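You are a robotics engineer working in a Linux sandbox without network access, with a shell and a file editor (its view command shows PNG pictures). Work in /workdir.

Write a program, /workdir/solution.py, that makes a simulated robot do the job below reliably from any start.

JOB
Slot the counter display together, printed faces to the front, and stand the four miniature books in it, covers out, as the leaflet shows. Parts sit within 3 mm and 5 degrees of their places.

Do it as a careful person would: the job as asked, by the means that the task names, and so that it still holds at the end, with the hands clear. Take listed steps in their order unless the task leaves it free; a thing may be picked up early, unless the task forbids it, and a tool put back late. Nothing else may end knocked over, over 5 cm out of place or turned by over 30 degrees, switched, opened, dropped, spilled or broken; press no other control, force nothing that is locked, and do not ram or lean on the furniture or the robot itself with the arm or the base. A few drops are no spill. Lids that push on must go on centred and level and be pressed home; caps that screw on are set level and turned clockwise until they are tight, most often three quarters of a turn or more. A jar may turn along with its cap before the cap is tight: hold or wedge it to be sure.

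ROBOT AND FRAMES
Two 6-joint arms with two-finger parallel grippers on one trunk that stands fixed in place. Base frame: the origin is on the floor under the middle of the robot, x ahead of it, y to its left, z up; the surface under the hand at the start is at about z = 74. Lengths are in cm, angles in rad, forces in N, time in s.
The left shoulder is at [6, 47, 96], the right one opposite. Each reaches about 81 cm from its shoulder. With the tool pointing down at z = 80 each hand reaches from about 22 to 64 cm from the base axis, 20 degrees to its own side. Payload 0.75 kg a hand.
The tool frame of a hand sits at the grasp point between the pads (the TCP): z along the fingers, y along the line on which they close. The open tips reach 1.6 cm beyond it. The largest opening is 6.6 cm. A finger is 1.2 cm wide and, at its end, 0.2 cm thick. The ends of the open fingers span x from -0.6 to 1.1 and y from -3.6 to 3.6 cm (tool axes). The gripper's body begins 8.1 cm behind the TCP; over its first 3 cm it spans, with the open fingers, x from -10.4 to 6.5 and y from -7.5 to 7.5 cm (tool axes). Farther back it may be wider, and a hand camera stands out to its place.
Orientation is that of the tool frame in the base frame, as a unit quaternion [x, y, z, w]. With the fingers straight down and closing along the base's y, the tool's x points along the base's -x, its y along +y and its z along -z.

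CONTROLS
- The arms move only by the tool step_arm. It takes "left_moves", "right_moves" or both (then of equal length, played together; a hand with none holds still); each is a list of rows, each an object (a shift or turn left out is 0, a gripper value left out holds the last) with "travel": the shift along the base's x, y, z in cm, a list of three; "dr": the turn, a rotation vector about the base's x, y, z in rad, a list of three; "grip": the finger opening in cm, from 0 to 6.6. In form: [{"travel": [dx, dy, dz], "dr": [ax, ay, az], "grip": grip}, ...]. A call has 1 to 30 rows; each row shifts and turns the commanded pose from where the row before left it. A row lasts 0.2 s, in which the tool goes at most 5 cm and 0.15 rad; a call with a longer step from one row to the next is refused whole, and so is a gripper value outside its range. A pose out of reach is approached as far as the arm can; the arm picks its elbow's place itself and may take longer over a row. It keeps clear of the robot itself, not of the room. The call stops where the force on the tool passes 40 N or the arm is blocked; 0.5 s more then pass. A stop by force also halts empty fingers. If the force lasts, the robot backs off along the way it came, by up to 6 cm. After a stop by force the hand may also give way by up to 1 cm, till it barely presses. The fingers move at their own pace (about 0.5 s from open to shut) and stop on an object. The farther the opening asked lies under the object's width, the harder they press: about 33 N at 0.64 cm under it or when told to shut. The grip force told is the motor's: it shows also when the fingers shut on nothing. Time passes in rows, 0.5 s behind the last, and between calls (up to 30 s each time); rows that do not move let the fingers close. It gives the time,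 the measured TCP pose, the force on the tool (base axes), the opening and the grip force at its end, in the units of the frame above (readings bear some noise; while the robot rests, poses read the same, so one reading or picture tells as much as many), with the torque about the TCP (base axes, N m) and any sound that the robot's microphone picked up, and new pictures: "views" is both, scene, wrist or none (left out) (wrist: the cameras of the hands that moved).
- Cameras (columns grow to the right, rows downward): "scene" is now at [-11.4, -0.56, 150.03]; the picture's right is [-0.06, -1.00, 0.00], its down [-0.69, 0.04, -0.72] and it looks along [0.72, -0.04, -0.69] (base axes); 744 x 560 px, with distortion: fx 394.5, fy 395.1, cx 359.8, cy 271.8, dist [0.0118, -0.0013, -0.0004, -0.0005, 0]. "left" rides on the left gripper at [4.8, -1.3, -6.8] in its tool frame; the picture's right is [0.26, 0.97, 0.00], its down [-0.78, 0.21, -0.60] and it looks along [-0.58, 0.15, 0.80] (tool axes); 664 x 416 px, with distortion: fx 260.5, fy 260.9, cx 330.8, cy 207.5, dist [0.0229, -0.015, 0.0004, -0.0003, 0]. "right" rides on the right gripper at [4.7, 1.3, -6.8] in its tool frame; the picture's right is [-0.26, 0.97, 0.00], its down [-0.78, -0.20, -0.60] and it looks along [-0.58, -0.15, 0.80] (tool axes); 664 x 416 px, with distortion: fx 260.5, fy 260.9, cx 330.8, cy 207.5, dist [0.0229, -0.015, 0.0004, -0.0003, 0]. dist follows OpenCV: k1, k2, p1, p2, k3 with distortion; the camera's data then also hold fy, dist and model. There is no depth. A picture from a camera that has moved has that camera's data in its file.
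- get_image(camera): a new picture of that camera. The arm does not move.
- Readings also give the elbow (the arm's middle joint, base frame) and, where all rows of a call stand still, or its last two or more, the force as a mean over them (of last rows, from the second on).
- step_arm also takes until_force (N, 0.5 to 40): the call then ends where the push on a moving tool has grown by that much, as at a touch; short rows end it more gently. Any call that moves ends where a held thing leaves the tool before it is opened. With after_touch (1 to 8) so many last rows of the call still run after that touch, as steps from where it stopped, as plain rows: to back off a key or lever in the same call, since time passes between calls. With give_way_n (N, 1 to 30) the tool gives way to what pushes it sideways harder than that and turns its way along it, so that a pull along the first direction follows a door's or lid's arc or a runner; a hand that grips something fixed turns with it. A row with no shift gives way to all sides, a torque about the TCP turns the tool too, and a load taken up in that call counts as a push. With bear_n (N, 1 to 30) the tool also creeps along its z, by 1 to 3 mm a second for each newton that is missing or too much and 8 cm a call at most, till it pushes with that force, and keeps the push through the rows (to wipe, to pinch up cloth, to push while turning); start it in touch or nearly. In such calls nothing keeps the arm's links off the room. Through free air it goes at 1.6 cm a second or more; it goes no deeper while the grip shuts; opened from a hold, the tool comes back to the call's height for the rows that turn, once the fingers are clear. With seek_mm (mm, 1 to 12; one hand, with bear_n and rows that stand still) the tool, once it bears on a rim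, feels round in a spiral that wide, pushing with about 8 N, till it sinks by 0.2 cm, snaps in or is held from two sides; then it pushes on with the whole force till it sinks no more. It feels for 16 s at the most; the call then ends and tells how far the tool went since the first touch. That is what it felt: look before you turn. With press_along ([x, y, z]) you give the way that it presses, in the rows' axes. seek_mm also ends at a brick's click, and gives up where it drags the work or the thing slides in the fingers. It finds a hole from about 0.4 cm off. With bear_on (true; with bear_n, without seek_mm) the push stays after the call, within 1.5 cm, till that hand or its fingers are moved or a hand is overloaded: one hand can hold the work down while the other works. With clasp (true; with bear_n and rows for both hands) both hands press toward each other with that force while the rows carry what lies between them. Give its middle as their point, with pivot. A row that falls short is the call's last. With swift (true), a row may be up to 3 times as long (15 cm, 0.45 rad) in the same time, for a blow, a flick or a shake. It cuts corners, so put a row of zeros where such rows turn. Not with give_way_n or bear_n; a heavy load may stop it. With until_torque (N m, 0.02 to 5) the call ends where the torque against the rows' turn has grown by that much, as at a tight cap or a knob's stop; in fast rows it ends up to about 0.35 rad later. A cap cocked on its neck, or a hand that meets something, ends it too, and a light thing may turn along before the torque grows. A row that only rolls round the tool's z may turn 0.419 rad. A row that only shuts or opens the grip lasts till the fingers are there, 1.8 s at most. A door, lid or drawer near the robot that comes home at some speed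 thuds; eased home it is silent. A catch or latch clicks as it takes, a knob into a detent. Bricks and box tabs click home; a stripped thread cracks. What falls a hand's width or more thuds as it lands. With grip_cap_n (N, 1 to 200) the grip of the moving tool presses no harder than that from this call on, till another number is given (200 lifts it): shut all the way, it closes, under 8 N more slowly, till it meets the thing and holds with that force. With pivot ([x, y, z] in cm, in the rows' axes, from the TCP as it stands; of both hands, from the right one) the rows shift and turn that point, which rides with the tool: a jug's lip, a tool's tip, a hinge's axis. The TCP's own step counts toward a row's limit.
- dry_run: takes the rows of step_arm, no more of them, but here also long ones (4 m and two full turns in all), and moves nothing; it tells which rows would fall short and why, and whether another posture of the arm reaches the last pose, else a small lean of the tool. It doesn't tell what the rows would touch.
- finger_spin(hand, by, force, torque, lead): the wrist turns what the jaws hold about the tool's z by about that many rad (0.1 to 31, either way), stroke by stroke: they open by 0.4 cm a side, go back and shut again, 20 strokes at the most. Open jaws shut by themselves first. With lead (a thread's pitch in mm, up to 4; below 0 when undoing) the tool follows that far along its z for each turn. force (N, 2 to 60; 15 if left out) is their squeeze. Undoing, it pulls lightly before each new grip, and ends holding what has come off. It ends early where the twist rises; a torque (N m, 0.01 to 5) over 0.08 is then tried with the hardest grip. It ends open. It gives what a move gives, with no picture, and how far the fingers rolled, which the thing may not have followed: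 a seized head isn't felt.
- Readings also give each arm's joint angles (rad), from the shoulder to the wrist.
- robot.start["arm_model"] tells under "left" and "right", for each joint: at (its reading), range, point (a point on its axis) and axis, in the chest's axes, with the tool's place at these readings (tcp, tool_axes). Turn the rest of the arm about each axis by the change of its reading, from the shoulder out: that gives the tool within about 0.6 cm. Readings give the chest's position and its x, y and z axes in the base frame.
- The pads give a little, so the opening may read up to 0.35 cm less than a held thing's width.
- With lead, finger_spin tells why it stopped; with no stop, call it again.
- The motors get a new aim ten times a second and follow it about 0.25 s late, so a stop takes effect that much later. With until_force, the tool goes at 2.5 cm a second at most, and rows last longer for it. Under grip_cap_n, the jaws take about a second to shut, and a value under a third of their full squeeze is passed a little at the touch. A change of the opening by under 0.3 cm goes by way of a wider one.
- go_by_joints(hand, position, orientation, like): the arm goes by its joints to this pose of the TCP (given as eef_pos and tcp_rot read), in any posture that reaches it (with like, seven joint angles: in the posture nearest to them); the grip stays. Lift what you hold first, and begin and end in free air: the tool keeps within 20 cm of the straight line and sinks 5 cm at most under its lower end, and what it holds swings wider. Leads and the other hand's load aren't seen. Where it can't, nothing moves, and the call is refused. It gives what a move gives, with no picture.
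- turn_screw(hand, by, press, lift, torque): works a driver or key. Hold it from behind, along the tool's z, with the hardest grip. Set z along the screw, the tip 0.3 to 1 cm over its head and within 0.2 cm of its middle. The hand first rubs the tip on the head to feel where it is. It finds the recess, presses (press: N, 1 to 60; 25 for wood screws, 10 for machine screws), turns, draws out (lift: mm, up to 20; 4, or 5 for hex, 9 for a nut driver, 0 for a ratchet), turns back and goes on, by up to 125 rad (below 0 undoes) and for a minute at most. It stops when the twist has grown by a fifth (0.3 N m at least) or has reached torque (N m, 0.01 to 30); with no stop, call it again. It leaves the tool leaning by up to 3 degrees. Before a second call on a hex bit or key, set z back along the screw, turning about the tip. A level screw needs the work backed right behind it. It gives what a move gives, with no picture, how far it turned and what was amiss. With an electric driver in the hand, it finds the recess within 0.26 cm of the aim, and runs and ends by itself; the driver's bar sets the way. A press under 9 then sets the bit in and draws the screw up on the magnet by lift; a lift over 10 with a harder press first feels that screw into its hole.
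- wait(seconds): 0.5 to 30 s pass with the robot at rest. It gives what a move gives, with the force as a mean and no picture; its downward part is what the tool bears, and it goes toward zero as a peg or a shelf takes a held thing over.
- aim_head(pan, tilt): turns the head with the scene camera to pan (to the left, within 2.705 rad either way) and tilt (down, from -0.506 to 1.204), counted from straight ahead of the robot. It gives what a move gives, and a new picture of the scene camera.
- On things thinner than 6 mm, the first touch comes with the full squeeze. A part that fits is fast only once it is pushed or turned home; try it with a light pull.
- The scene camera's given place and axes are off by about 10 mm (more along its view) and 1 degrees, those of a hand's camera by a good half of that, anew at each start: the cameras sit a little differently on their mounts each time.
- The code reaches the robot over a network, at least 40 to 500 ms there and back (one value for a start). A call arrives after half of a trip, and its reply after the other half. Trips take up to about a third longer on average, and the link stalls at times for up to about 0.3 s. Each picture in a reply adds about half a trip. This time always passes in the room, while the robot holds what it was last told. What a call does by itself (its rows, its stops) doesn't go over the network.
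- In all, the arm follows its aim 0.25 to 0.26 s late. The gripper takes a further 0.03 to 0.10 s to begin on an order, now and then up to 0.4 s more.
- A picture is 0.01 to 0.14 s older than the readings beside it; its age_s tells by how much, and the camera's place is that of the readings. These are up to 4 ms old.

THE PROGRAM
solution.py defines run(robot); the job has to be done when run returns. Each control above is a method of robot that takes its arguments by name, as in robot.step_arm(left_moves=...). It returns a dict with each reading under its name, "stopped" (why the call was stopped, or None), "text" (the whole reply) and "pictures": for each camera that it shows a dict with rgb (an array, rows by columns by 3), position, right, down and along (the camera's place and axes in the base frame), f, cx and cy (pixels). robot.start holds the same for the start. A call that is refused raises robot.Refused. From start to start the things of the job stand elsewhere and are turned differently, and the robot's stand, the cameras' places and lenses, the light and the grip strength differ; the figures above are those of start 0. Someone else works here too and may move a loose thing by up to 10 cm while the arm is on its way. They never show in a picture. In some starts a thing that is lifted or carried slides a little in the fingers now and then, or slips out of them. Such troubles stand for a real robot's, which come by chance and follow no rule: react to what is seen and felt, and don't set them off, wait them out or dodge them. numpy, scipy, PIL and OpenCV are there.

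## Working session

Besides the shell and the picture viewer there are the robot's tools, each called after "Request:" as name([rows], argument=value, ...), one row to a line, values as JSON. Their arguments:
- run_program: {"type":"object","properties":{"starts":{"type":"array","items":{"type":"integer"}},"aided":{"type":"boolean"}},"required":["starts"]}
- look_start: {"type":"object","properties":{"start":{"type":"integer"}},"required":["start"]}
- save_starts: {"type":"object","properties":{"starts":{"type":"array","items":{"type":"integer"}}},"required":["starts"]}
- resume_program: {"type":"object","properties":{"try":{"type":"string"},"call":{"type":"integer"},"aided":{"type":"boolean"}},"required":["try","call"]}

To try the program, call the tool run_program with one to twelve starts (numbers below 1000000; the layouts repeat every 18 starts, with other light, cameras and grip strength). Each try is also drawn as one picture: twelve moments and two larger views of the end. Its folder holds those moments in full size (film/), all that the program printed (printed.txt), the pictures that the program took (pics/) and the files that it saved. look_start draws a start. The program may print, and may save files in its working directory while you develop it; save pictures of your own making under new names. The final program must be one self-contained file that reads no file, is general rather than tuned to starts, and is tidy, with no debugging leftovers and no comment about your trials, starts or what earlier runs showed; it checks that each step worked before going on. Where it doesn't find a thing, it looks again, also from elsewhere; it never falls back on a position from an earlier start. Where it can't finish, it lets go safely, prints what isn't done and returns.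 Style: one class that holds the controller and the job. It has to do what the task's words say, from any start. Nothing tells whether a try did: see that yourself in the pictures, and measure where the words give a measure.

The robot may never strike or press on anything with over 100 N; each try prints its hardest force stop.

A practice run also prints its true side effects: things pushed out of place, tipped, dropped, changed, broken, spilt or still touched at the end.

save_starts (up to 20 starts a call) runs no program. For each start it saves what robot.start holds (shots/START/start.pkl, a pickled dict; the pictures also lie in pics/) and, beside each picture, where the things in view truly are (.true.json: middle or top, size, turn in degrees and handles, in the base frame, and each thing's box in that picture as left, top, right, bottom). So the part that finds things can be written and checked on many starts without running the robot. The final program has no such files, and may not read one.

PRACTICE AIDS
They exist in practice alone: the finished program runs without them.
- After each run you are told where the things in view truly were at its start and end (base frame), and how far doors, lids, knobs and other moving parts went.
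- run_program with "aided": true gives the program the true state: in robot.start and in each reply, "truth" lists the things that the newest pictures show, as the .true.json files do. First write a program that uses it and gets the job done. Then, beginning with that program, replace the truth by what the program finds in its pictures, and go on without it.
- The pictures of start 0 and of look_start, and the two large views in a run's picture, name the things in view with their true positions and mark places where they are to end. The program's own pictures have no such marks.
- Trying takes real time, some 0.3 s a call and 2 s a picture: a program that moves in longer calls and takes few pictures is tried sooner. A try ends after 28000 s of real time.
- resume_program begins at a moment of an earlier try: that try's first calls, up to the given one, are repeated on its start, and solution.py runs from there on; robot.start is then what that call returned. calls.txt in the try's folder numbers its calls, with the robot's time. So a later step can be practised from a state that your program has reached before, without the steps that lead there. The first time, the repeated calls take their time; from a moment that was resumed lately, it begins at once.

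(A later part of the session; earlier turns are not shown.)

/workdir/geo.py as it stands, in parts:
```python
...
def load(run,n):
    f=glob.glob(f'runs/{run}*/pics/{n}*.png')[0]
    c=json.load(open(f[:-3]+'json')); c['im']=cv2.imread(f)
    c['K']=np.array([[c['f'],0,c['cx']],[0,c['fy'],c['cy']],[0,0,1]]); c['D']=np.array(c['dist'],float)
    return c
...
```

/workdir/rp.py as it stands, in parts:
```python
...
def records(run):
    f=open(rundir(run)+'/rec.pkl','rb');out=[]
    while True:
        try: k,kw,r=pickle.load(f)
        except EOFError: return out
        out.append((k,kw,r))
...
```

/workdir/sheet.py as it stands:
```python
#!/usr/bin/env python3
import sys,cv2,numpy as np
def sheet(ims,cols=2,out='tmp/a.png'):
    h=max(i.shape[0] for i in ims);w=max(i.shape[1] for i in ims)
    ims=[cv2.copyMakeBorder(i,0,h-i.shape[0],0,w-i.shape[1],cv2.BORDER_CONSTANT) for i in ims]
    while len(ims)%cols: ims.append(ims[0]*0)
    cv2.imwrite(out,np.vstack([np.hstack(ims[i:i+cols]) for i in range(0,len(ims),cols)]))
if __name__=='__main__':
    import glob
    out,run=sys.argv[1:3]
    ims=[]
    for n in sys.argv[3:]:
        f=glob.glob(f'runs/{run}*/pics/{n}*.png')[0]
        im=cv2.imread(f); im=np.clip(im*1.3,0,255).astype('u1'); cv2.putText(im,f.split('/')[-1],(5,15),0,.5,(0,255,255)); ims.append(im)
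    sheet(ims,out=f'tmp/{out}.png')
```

```bash
cd /workdir && cat rp.py rf.py | head -70; python3 - <<'E'
import json
for n in range(18):
    T=json.load(open(f'/workdir/shots/{n}/pics/000_scene.true.json'))['things']
    o=[]
    for t in T:
        if 'book' in t['name']: o.append('%s(%.0f,%.0f,%.0f)'%(t['name'][0],t['centre'][0],t['centre'][1],(t['yaw']+90+180)%360-180))
    for t in T:
        if t['name'] in('side panel holder','cross panel holder','card step'): o.append('%s(%.0f,%.0f,%.0f)'%(t['name'][:2].upper(),t['centre'][0],t['centre'][1],t['yaw']))
    print(n,' '.join(sorted(o)))
E
```

```text
"""offline tools: replay of recorded replies, and viewing of saved fits"""
import glob,os,sys,pickle,json,time
os.makedirs('/workdir/tmp/rp',exist_ok=True); sys.path.insert(0,'/workdir'); os.chdir('/workdir/tmp/rp')
exec(''.join(open(f).read() for f in sorted(glob.glob('/workdir/src/[a-y]_*.py')))+'\n'+open('/workdir/harness.py').read())
from sheet import sheet as _sheet
SH=make_shapes()
def sheet(ims,cols=2): _sheet(ims,cols,'/workdir/tmp/a.png')
def rundir(run): return glob.glob('/workdir/runs/%s'%(run if 'start' in run else run+'_*'))[0]
def records(run):
    f=open(rundir(run)+'/rec.pkl','rb');out=[]
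    while True:
        try: k,kw,r=pickle.load(f)
        except EOFError: return out
        out.append((k,kw,r))
def unpack(r):
    return dict(r,pictures={c:dict(p,rgb=cv2.imdecode(p['rgb'],1)) for c,p in r['pictures'].items()})
class Replay:
    Refused=type('Refused',(Exception,),{})
    def __init__(s,run): s.rec=records(run); s.start=unpack(s.rec[0][2]); s.i=0
    def __getattr__(s,k):
        def g(**kw):
            s.i+=1
            if s.i>=len(s.rec) or s.rec[s.i][0]!=k: raise EOFError('replay ends at %d %s'%(s.i,k))
            return unpack(s.rec[s.i][2])
        return g
def full(fr): return {k:frame(p.pose.copy(),p.parent,SH[k] if p.shape else None) for k,p in fr.items()}
def load_fit(run,n):
    d=pickle.load(open((rundir(run) if run else '.')+'/fit_%03d.pkl'%n,'rb'));V=[]
    for v in d['views']:
        w=develop(dict(rgb=cv2.imdecode(v['png'],1),f=1,cx=0,cy=0)); w.__dict__.update(v); w.hidden=cv2.imdecode(v['hid'],0); V.append(w)
    return Record(views=V,before=full(d['before']),after=full(d['after']),names=d['names'],truth=d['truth'],args=d['args'])
def overlay(view,frames,zoom=1.5,box=None,wanted=None,dots=True):
    im=np.clip(view.rgb[...,::-1]*1.3,0,255).astype('u1')
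    im[view.hidden>0]=im[view.hidden>0]*0.7+np.array([50,0,0])
    s=measure(frames,view,wanted or [n for n in frames if frames[n].shape],{},np.zeros((0,0)),5)
    if box=='auto' and s:
        px=project(view,s.edges.points); box=(*np.maximum(px.min(0)-15,0).astype(int),*np.minimum(px.max(0)+15,view.size).astype(int))
    x0,y0,x1,y1=box if box not in(None,'auto') else (0,0,*view.size)
    if zoom>20: zoom=zoom/max(x1-x0,1.3*(y1-y0))
    im=cv2.resize(im[y0:y1,x0:x1],None,fx=zoom,fy=zoom,interpolation=cv2.INTER_CUBIC)
    if s and dots:
        px=(project(view,s.edges.points)-[x0,y0]+.5)*zoom-.5
        f=(s.worth*(np.abs(s.places)<1.3)).max(1)
        for p,w in zip(px,f):
            cv2.circle(im,tuple(np.round(p*16).astype(int)),14,(0,255,0) if w>.3 else (0,255,255) if w>.1 else (0,0,255),-1,shift=4,lineType=cv2.LINE_AA)
    return im
if __name__=='__main__':
    run=sys.argv[1]; ims=[]
    for a in sys.argv[2:]:
        f=load_fit(run,int(a.strip('bnz')))
        ims+=[overlay(v,f.before if 'b' in a else f.after,750,'auto',f.names[:1] if 'z' in a else None,'n' not in a) for v in f.views]
    sheet(ims,min(2,len(ims)))
"""rf.py RUN:N[z] ... refit saved fits with the present code, and draw them"""
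__main=__name__; __name__='x'
exec(open('/workdir/rp.py').read())
class Bare(Assembler):
    def __init__(s,f,frames=None):
        s.frames=frames or full(f.before); s.shapes=SH; s.votes={}; s.views=f.views
        s.hands={h:Record(name=h,held=next((k for k,p in s.frames.items() if p.parent==h+' hold'),None)) for h in HANDS}
    def learn_offsets(s,*a): pass
    def look(s,*c): return s.views
    def refit(s,*a):
        s.r=super().refit(*a); return s.r
def again(f,frames=None):
    a=Bare(f,frames); a.ok=a.inspect(f.names[0],*[v.camera.split()[0] for v in f.views]); return a
if __main=='__main__':
    ims=[]
    for arg in sys.argv[1:]:
        run,n=arg.split(':'); f=load_fit(run,int(n.strip('zh'))); t=time.time(); a=again(f); nm=f.names[0]
        print(arg,nm,a.ok,a.r.count[nm],round(a.r.share[nm],2),'%.1fs'%(time.time()-t))
0 CA(36,-1,-29) CR(48,-29,-87) SI(48,22,-95) b(36,18,-95) g(39,27,71) r(43,18,-95) y(44,27,-95)
1 CA(46,-21,-90) CR(52,-21,-90) SI(51,28,-96) b(40,24,-96) g(40,34,-96) r(46,24,-96) y(47,33,-96)
2 CA(38,-4,102) CR(48,-27,-95) SI(48,29,-91) b(37,25,-91) g(35,33,-21) r(42,24,-22) y(42,33,-49)
3 CA(32,-17,-86) CR(46,-42,-77) SI(47,14,-93) b(36,10,-93) g(37,20,-93) r(44,11,71) y(43,19,-93)
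4 CA(44,-31,99) CR(54,-37,-77) SI(53,12,-100) b(41,7,-112) g(43,19,-100) r(48,9,-100) y(50,18,-100)
5 CA(42,-44,-64) CR(48,-35,-83) SI(46,18,-89) b(35,14,-89) g(34,21,147) r(41,14,-89) y(41,23,-89)
6 CA(30,-41,89) CR(48,-32,-89) SI(45,24,-95) b(35,19,-90) g(35,30,-95) r(40,20,-95) y(41,29,-95)
7 CA(32,-9,-84) CR(42,-36,-80) SI(42,19,-93) b(30,15,-93) g(31,25,-93) r(37,15,-93) y(37,24,-93)
8 CA(44,-25,108) CR(53,-28,-80) SI(53,22,-102) b(40,19,-16) g(43,29,-102) r(48,19,-102) y(50,28,-102)
9 CA(35,-27,-85) CR(41,-27,-85) SI(41,24,-95) b(30,20,-95) g(31,30,-95) r(36,20,-95) y(37,29,-95)
10 CA(45,-30,-81) CR(51,-24,-83) SI(51,28,-84) b(41,22,-84) g(41,34,162) r(47,23,-84) y(47,34,-71)
11 CA(48,-29,-103) CR(54,-30,-103) SI(53,24,-86) b(42,19,-86) g(42,28,-86) r(49,19,-86) y(48,29,-86)
12 CA(40,-28,98) CR(47,-27,-75) SI(48,28,-88) b(37,23,-88) g(35,31,-69) r(44,24,-88) y(43,33,-88)
13 CA(36,-6,2) CR(47,-20,-91) SI(47,31,-84) b(36,25,-84) g(35,35,-84) r(43,26,-84) y(42,35,-84)
14 CA(45,-22,-77) CR(52,-20,-103) SI(52,28,-83) b(42,22,-83) g(40,31,-83) r(48,23,-83) y(47,32,-83)
15 CA(41,-31,-94) CR(47,-31,-94) SI(46,24,-94) b(34,20,-94) g(35,29,-94) r(40,18,-146) y(42,29,-94)
16 CA(35,0,100) CR(47,-26,-87) SI(45,23,-92) b(34,19,-92) g(34,28,-92) r(40,18,-92) y(40,27,85)
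17 CA(29,-30,87) CR(48,-32,-85) SI(47,24,-84) b(36,18,-84) g(34,29,-24) r(43,19,-84) y(42,28,-84)
```

View /workdir/start0/pics/000_scene.png

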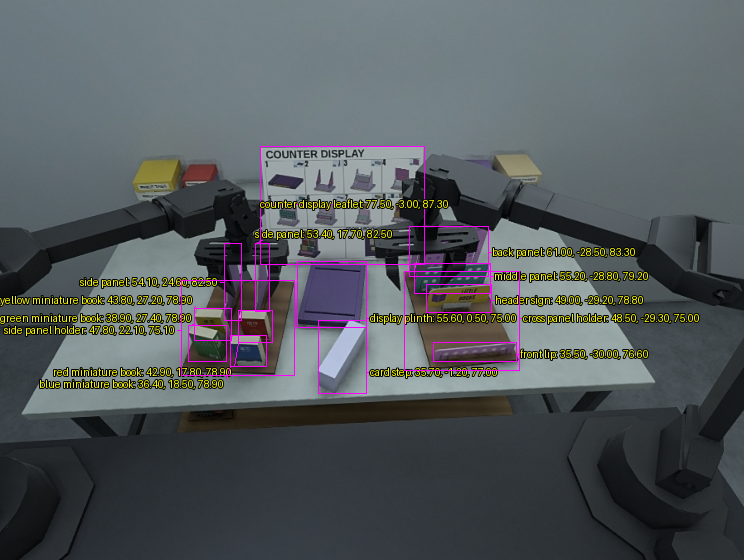

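```bash
cd /workdir && ls runs pics tmp | head -100; ls runs/001*/pics runs/002*/pics | head -60
```

```text
pics:

runs:
002_start1
003_start0
004_start15
005_start8
006_start15
006_start16
006_start9
007_start1
007_start2
007_start3
008_start0
008_start3
009_start0
009_start3
010_start0
010_start10
010_start13
010_start15
010_start2
010_start3
010_start5
010_start6
011_start0
011_start6
012_start0
012_start6
013_start0
013_start6
014_start6
015_start0
015_start6
016_start6
017_start1
017_start7
018_start1
018_start7
019_start6
019_start7
019_start9

tmp:
a.png
b.png
c.png
fing.pkl
k.py
kerr.pkl
lag.pkl
r0.png
r1.png
r2.png
r3.png
r4.png
r5.png
r6.png
r7.png
r8.png
r9.png
rect.py
rp
sheet0.png
sheet1.png
sheet2.png
src_v1
runs/002_start1/pics:
000_left.json
000_left.png
000_right.json
000_right.png
000_scene.json
000_scene.pngls: cannot access 'runs/001*/pics': No such file or directory
```

```bash
cd /workdir && python3 - <<'E'
import cv2,glob,pickle,sys
sys.argv=['x']
__name__='x'
exec(open('/workdir/rp.py').read())
r=records('019_start6')
for i,(k,kw,x) in enumerate(r[:30]):
    if x['pictures']: print(i,k,kw if k!='step_arm' else '',list(x['pictures']))
x=[x for k,kw,x in r[:30] if 'scene' in x['pictures']][-1]
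im=cv2.imdecode(x['pictures']['scene']['rgb'],1)[...,::-1]
cv2.imwrite('/workdir/tmp/a.png',cv2.resize(im[90:240,260:460],None,fx=6,fy=6,interpolation=cv2.INTER_CUBIC))
E
ls -la /workdir/tmp/*.png; cat /workdir/tmp/rect.py | head -20
```

```text
0 start {} ['scene', 'right', 'left']
1 aim_head {'pan': 0.0, 'tilt': 0.85} ['scene']
6 get_image {'camera': 'left'} ['left']
7 get_image {'camera': 'right'} ['right']
8 get_image {'camera': 'scene'} ['scene']
9 get_image {'camera': 'left'} ['left']
10 get_image {'camera': 'right'} ['right']
12 get_image {'camera': 'right'} ['right']
13 get_image {'camera': 'scene'} ['scene']
15 get_image {'camera': 'right'} ['right']
16 get_image {'camera': 'scene'} ['scene']
25 get_image {'camera': 'right'} ['right']
26 get_image {'camera': 'scene'} ['scene']
28 get_image {'camera': 'scene'} ['scene']
29 get_image {'camera': 'left'} ['left']
-rw-r--r-- 1 agent agent  701948 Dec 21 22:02 /workdir/tmp/a.png
-rw-r--r-- 1 agent agent 1267410 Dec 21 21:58 /workdir/tmp/b.png
-rw-r--r-- 1 agent agent 2148119 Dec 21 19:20 /workdir/tmp/c.png
-rw-r--r-- 1 agent agent 1814037 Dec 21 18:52 /workdir/tmp/r0.png
-rw-r--r-- 1 agent agent 2208750 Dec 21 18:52 /workdir/tmp/r1.png
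-rw-r--r-- 1 agent agent 2231820 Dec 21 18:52 /workdir/tmp/r2.png
-rw-r--r-- 1 agent agent 2431223 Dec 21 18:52 /workdir/tmp/r3.png
-rw-r--r-- 1 agent agent 1233398 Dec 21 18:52 /workdir/tmp/r4.png
-rw-r--r-- 1 agent agent 2005932 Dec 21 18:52 /workdir/tmp/r5.png
-rw-r--r-- 1 agent agent 2150652 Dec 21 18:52 /workdir/tmp/r6.png
-rw-r--r-- 1 agent agent 2224521 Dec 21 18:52 /workdir/tmp/r7.png
-rw-r--r-- 1 agent agent 2018981 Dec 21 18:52 /workdir/tmp/r8.png
-rw-r--r-- 1 agent agent 1212287 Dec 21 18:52 /workdir/tmp/r9.png
-rw-r--r-- 1 agent agent 1740627 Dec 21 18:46 /workdir/tmp/sheet0.png
-rw-r--r-- 1 agent agent 1757221 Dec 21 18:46 /workdir/tmp/sheet1.png
-rw-r--r-- 1 agent agent 1690854 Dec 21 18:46 /workdir/tmp/sheet2.png
import cv2,numpy as np,glob,json
from explib import *
fs=sorted(glob.glob('/workdir/runs/004_start15/pics/*.png'))[3:]
def proj(c,P):
    R=np.array([c['right'],c['down'],c['along']]); X=(P-np.array(c['position']))@R.T
    x=X[...,0]/X[...,2];y=X[...,1]/X[...,2];r2=x*x+y*y;k=c['dist']
    f=1+k[0]*r2+k[1]*r2*r2
    bad=(X[...,2]<0.1)|(r2>3)
    u=c['f']*x*f+c['cx'];v=c['fy']*y*f+c['cy']; u[bad]=-1
    return u.astype('f4'),v.astype('f4')
S=50
t=np.radians(27)
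u,v=np.meshgrid(np.arange(-23,23,1/S),np.arange(32,-2,-1/S))
P=np.stack([63.05+v*np.sin(t)+1.5,4.4-u,74+v*np.cos(t)],-1)
out=[]
for i,f in enumerate(fs):
    c=json.load(open(f[:-3]+'json')); a,b=proj(c,P)
    im=cv2.remap(cv2.imread(f),a,b,cv2.INTER_CUBIC)
    im=np.clip(im*1.5,0,255).astype('u1')
    cv2.imwrite(f'tmp/r{i}.png',im); out.append(cv2.resize(im,None,fx=.19,fy=.19,interpolation=cv2.INTER_AREA))
```

View /workdir/tmp/a.png

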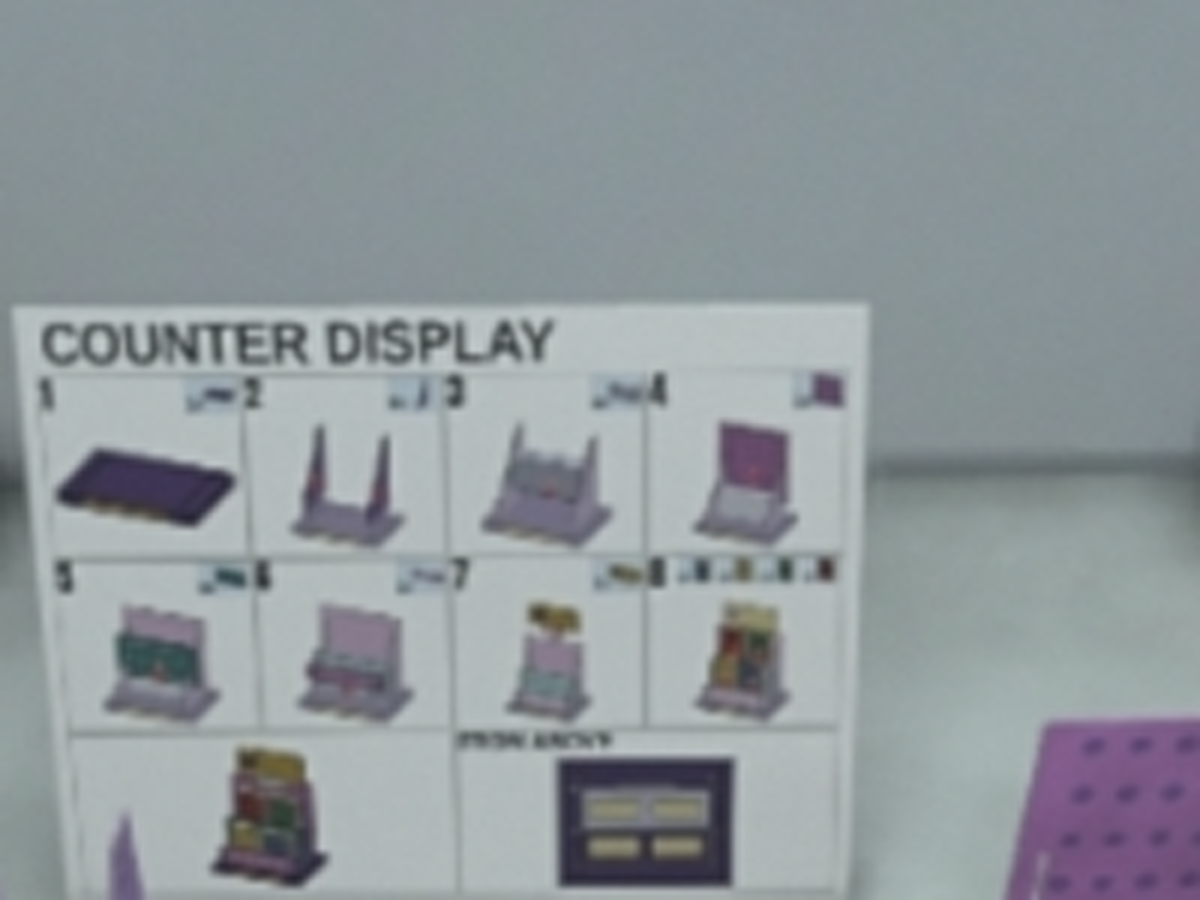

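```bash
cd /workdir && ./lg2 019_start6 | grep -E "gap|TAKE|FREE|checkpoint|PUSHED|LINED" | cut -c1-170 | head -70
```

```text
[19 49s] gap right .0 -> 2.32
[23 59s] gap right 2.7 -> 2.72
[30 68s] == checkpoint plinth
[31 75s] TAKE left side cost .8 tilt 20
[39 90s] gap left .0 -> .21
[50 113s] LINED left side ends [.07 .12 1.81] [.07 .07 1.77] lean .0 mid [.1 .09 1.79] true [. 0 1.8] yaw 0 tilt 0 Fz 1.2
[53 118s] PUSHED to .80 left side ends [-.07 .08 .75] [-.07 .04 .73] lean -.0 mid [-.06 .06 .74] true [-.14 0 .8] yaw 0 tilt 0 Fz .5
[56 122s] PUSHED to -.10 left side ends [-.07 .05 .01] [-.07 .02 -.03] lean -.2 mid [-.04 .06 -.01] true [-.14 0 .] yaw 0 tilt 0 Fz 3.3
[58 126s] gap left 2.2 -> 2.18
[61 128s] FREE left side ends [-.06 .08 -.03] [-.06 .02 -.05] lean 2.4 mid [-.05 -.27 -.05] true [-.14 -.29 .] yaw 0 tilt 2 Fz -.4
[61 128s] == checkpoint left side
[62 134s] TAKE right side cost 1.6 tilt 40
[71 152s] gap left .0 -> .22
[82 179s] LINED right side ends [0 -.02 1.73] [0 -.03 1.72] lean .1 mid [. -.04 1.72] true [0 0 1.7] yaw 0 tilt 0 Fz 1.5
[86 188s] PUSHED to .80 right side ends [.23 .18 1.49] [.23 .13 1.43] lean .8 mid [.27 .05 1.46] true [.21 .08 1.4] yaw 0 tilt 1 Fz 7.9
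[89 193s] LINED right side ends [.12 -.11 1.73] [.12 -.11 1.77] lean -.6 mid [.09 -.03 1.75] true [.07 .08 1.7] yaw 0 tilt 0 Fz 1.1
[93 202s] PUSHED to .80 right side ends [-.04 -.03 .63] [-.04 -.05 .48] lean -.4 mid [.06 .02 .55] true [.07 .08 .5] yaw 0 tilt 1 Fz .8
[96 207s] PUSHED to -.10 right side ends [.01 -.07 .07] [.01 -.1 .05] lean .3 mid [.02 -.12 .06] true [. 0 .] yaw 0 tilt 0 Fz 2.5
[98 210s] gap left 2.2 -> 2.21
[101 212s] FREE left side ends [0 .1 .06] [0 .02 -.05] lean -1.2 mid [.07 .22 .01] true [-.07 .07 .] yaw 0 tilt 0 Fz -.9
[101 212s] FREE right side ends [.05 -.04 .06] [.05 -.06 .04] lean -.0 mid [.06 -.05 .05] true [.07 .08 .] yaw 0 tilt 0 Fz -.9
[101 212s] == checkpoint right side
[102 220s] TAKE step cost 1.0 tilt 0
[110 236s] gap right .0 -> 3.92
[119 257s] LINED step ends [.07 -.15 13.71] [.07 -.13 13.81] lean .1 mid [.05 -.14 13.76] true [-.07 -.16 13.8] yaw 0 tilt 1 Fz .1
[122 262s] PUSHED to 12.80 step ends [.08 -.07 12.62] [.08 -.04 12.67] lean .2 mid [.07 -.07 12.64] true [. -.09 12.7] yaw 0 tilt 0 Fz 1.7
[126 271s] LINED step ends [.1 -.11 .48] [.1 -.1 .51] lean -.4 mid [.09 -.09 .49] true [.07 -.02 .6] yaw 0 tilt 0 Fz .2
[129 277s] PUSHED to -.10 step ends [.03 -.08 -.] [.03 -.07 -.07] lean -.4 mid [.05 -.05 -.04] true [-.07 -.02 .] yaw 0 tilt 0 Fz .2
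[131 281s] gap right 5.0 -> 4.98
[134 283s] FREE left side ends [-.09 -.02 .02] [-.09 -.02 -.] lean -.1 mid [-.07 -.01 .01] true [-.07 .07 .] yaw 0 tilt 0 Fz -.6
[134 283s] FREE right side ends [-.02 -.01 .04] [-.02 .02 .07] lean 2.4 mid [-.03 -.31 .05] true [.07 -.21 .] yaw 0 tilt 2 Fz -.6
[134 283s] FREE step ends [.04 -.08 -.] [.04 -.06 -.07] lean -.4 mid [.05 -.05 -.04] true [-.07 -.02 .] yaw 0 tilt 0 Fz -1.6
[134 283s] == checkpoint step
[135 288s] TAKE back cost .7 tilt 10
[143 307s] gap right .0 -> .22
[151 324s] LINED back ends [.23 .06 14.33] [.23 .16 14.33] lean .1 mid [.24 .1 14.33] true [.21 .09 14.3] yaw 1 tilt 0 Fz 1.4
[154 331s] PUSHED to 13.40 back ends [.17 -.04 13.48] [.17 .08 13.51] lean -.2 mid [.16 .05 13.5] true [.14 .02 13.5] yaw 1 tilt 0 Fz .1
[158 344s] PUSHED to 7.90 back ends [.02 -.03 8.24] [.02 .06 8.49] lean -.2 mid [-.12 .04 8.36] true [-.14 .02 8.3] yaw 0 tilt 1 Fz 6.0
[162 352s] LINED back ends [.01 .05 9.27] [.01 .07 9.15] lean -.1 mid [.08 .07 9.21] true [.07 .09 9.2] yaw 0 tilt 1 Fz .2
[166 362s] PUSHED to 7.90 back ends [.09 .07 7.92] [.08 .15 7.67] lean -.0 mid [.23 .11 7.79] true [.21 .09 7.8] yaw 0 tilt 1 Fz -.5
[169 368s] PUSHED to 5.20 back ends [.16 -.05 4.98] [.16 -.06 5.02] lean -.2 mid [.14 -.02 5.] true [.07 .09 4.9] yaw 0 tilt 0 Fz 1.7
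[172 376s] PUSHED to -.10 back ends [0 .15 -.01] [0 .12 .01] lean .4 mid [-.02 .08 -.] true [-.07 .09 .] yaw 0 tilt 0 Fz 9.3
[174 381s] gap right 1.2 -> 1.21
[177 383s] FREE left side ends [-.04 -.03 -.01] [-.04 .01 -.1] lean -.7 mid [.01 .08 -.05] true [.07 .07 .] yaw 0 tilt 0 Fz -.5
[177 383s] FREE right side ends [.02 0 .04] [.02 .01 .03] lean -.4 mid [.03 .06 .03] true [.07 .08 .] yaw 0 tilt 0 Fz -.5
[177 383s] FREE step ends [-.01 -.09 -.03] [-.01 -.05 -.07] lean -.3 mid [0 -.06 -.05] true [-.07 -.02 .] yaw 0 tilt 0 Fz -1.9
[177 383s] FREE back ends [-.04 .14 -.02] [-.04 .11 .01] lean .5 mid [-.06 .06 -.01] true [-.07 .09 .] yaw 0 tilt 0 Fz -1.9
[177 383s] == checkpoint back
[178 390s] TAKE middle cost .3 tilt 0
[186 406s] gap right .0 -> .18
[197 433s] LINED middle ends [-.02 -.12 8.49] [-.02 -.09 8.45] lean -.1 mid [0 -.09 8.47] true [-.07 .02 8.5] yaw 0 tilt 1 Fz 1.8
[200 440s] PUSHED to 7.35 middle ends [.05 -.11 7.11] [.05 -.08 7.1] lean -.4 mid [.05 -.07 7.1] true [. -.05 7.1] yaw 0 tilt 1 Fz .5
[203 445s] PUSHED to 5.40 middle ends [.12 -.05 5.16] [.12 -.18 5.25] lean -.4 mid [.09 -.08 5.2] true [.07 .02 5.2] yaw 0 tilt 1 Fz 1.2
[206 450s] PUSHED to 3.95 middle ends [.04 -.01 3.71] [.04 -.14 3.68] lean -.5 mid [.05 -.04 3.69] true [. -.05 3.8] yaw 0 tilt 1 Fz 1.3
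[209 454s] PUSHED to 2.80 middle ends [.05 -.03 2.55] [.05 -.1 2.59] lean -.7 mid [.04 -.01 2.57] true [. -.05 2.7] yaw 0 tilt 1 Fz 1.3
[212 459s] PUSHED to 1.50 middle ends [.06 .06 1.47] [.06 0 1.44] lean -.1 mid [.07 .04 1.46] true [.07 .02 1.5] yaw 0 tilt 0 Fz 1.7
[214 463s] gap right 1.2 -> 1.19
[217 465s] FREE left side ends [-.11 -.06 -.01] [-.11 .02 -.05] lean .2 mid [-.09 -.05 -.03] true [.07 .07 .] yaw 0 tilt 0 Fz -.6
[217 465s] FREE right side ends [-.15 -.01 -.04] [-.15 -.01 -.01] lean .3 mid [-.17 -.05 -.02] true [. 0 .] yaw 0 tilt 0 Fz -.6
[217 465s] FREE step ends [.12 -.11 -.04] [.12 -.07 -.07] lean -.3 mid [.13 -.07 -.06] true [-.07 -.02 .] yaw 0 tilt 0 Fz -2.2
[217 465s] FREE back ends [.05 .07 -.09] [.05 .04 -.08] lean .1 mid [.04 .04 -.09] true [. .02 .] yaw 0 tilt 0 Fz -2.2
[217 465s] FREE middle ends [. .05 1.49] [. -.01 1.43] lean -.1 mid [.02 .03 1.46] true [.07 .02 .] yaw 0 tilt 0 Fz -2.2
[217 465s] == checkpoint middle
[218 475s] TAKE lip cost 2.8 tilt 10
[228 505s] TAKE lip cost 103.3 tilt 0
[233 518s] TAKE lip cost 103.5 tilt 0
```

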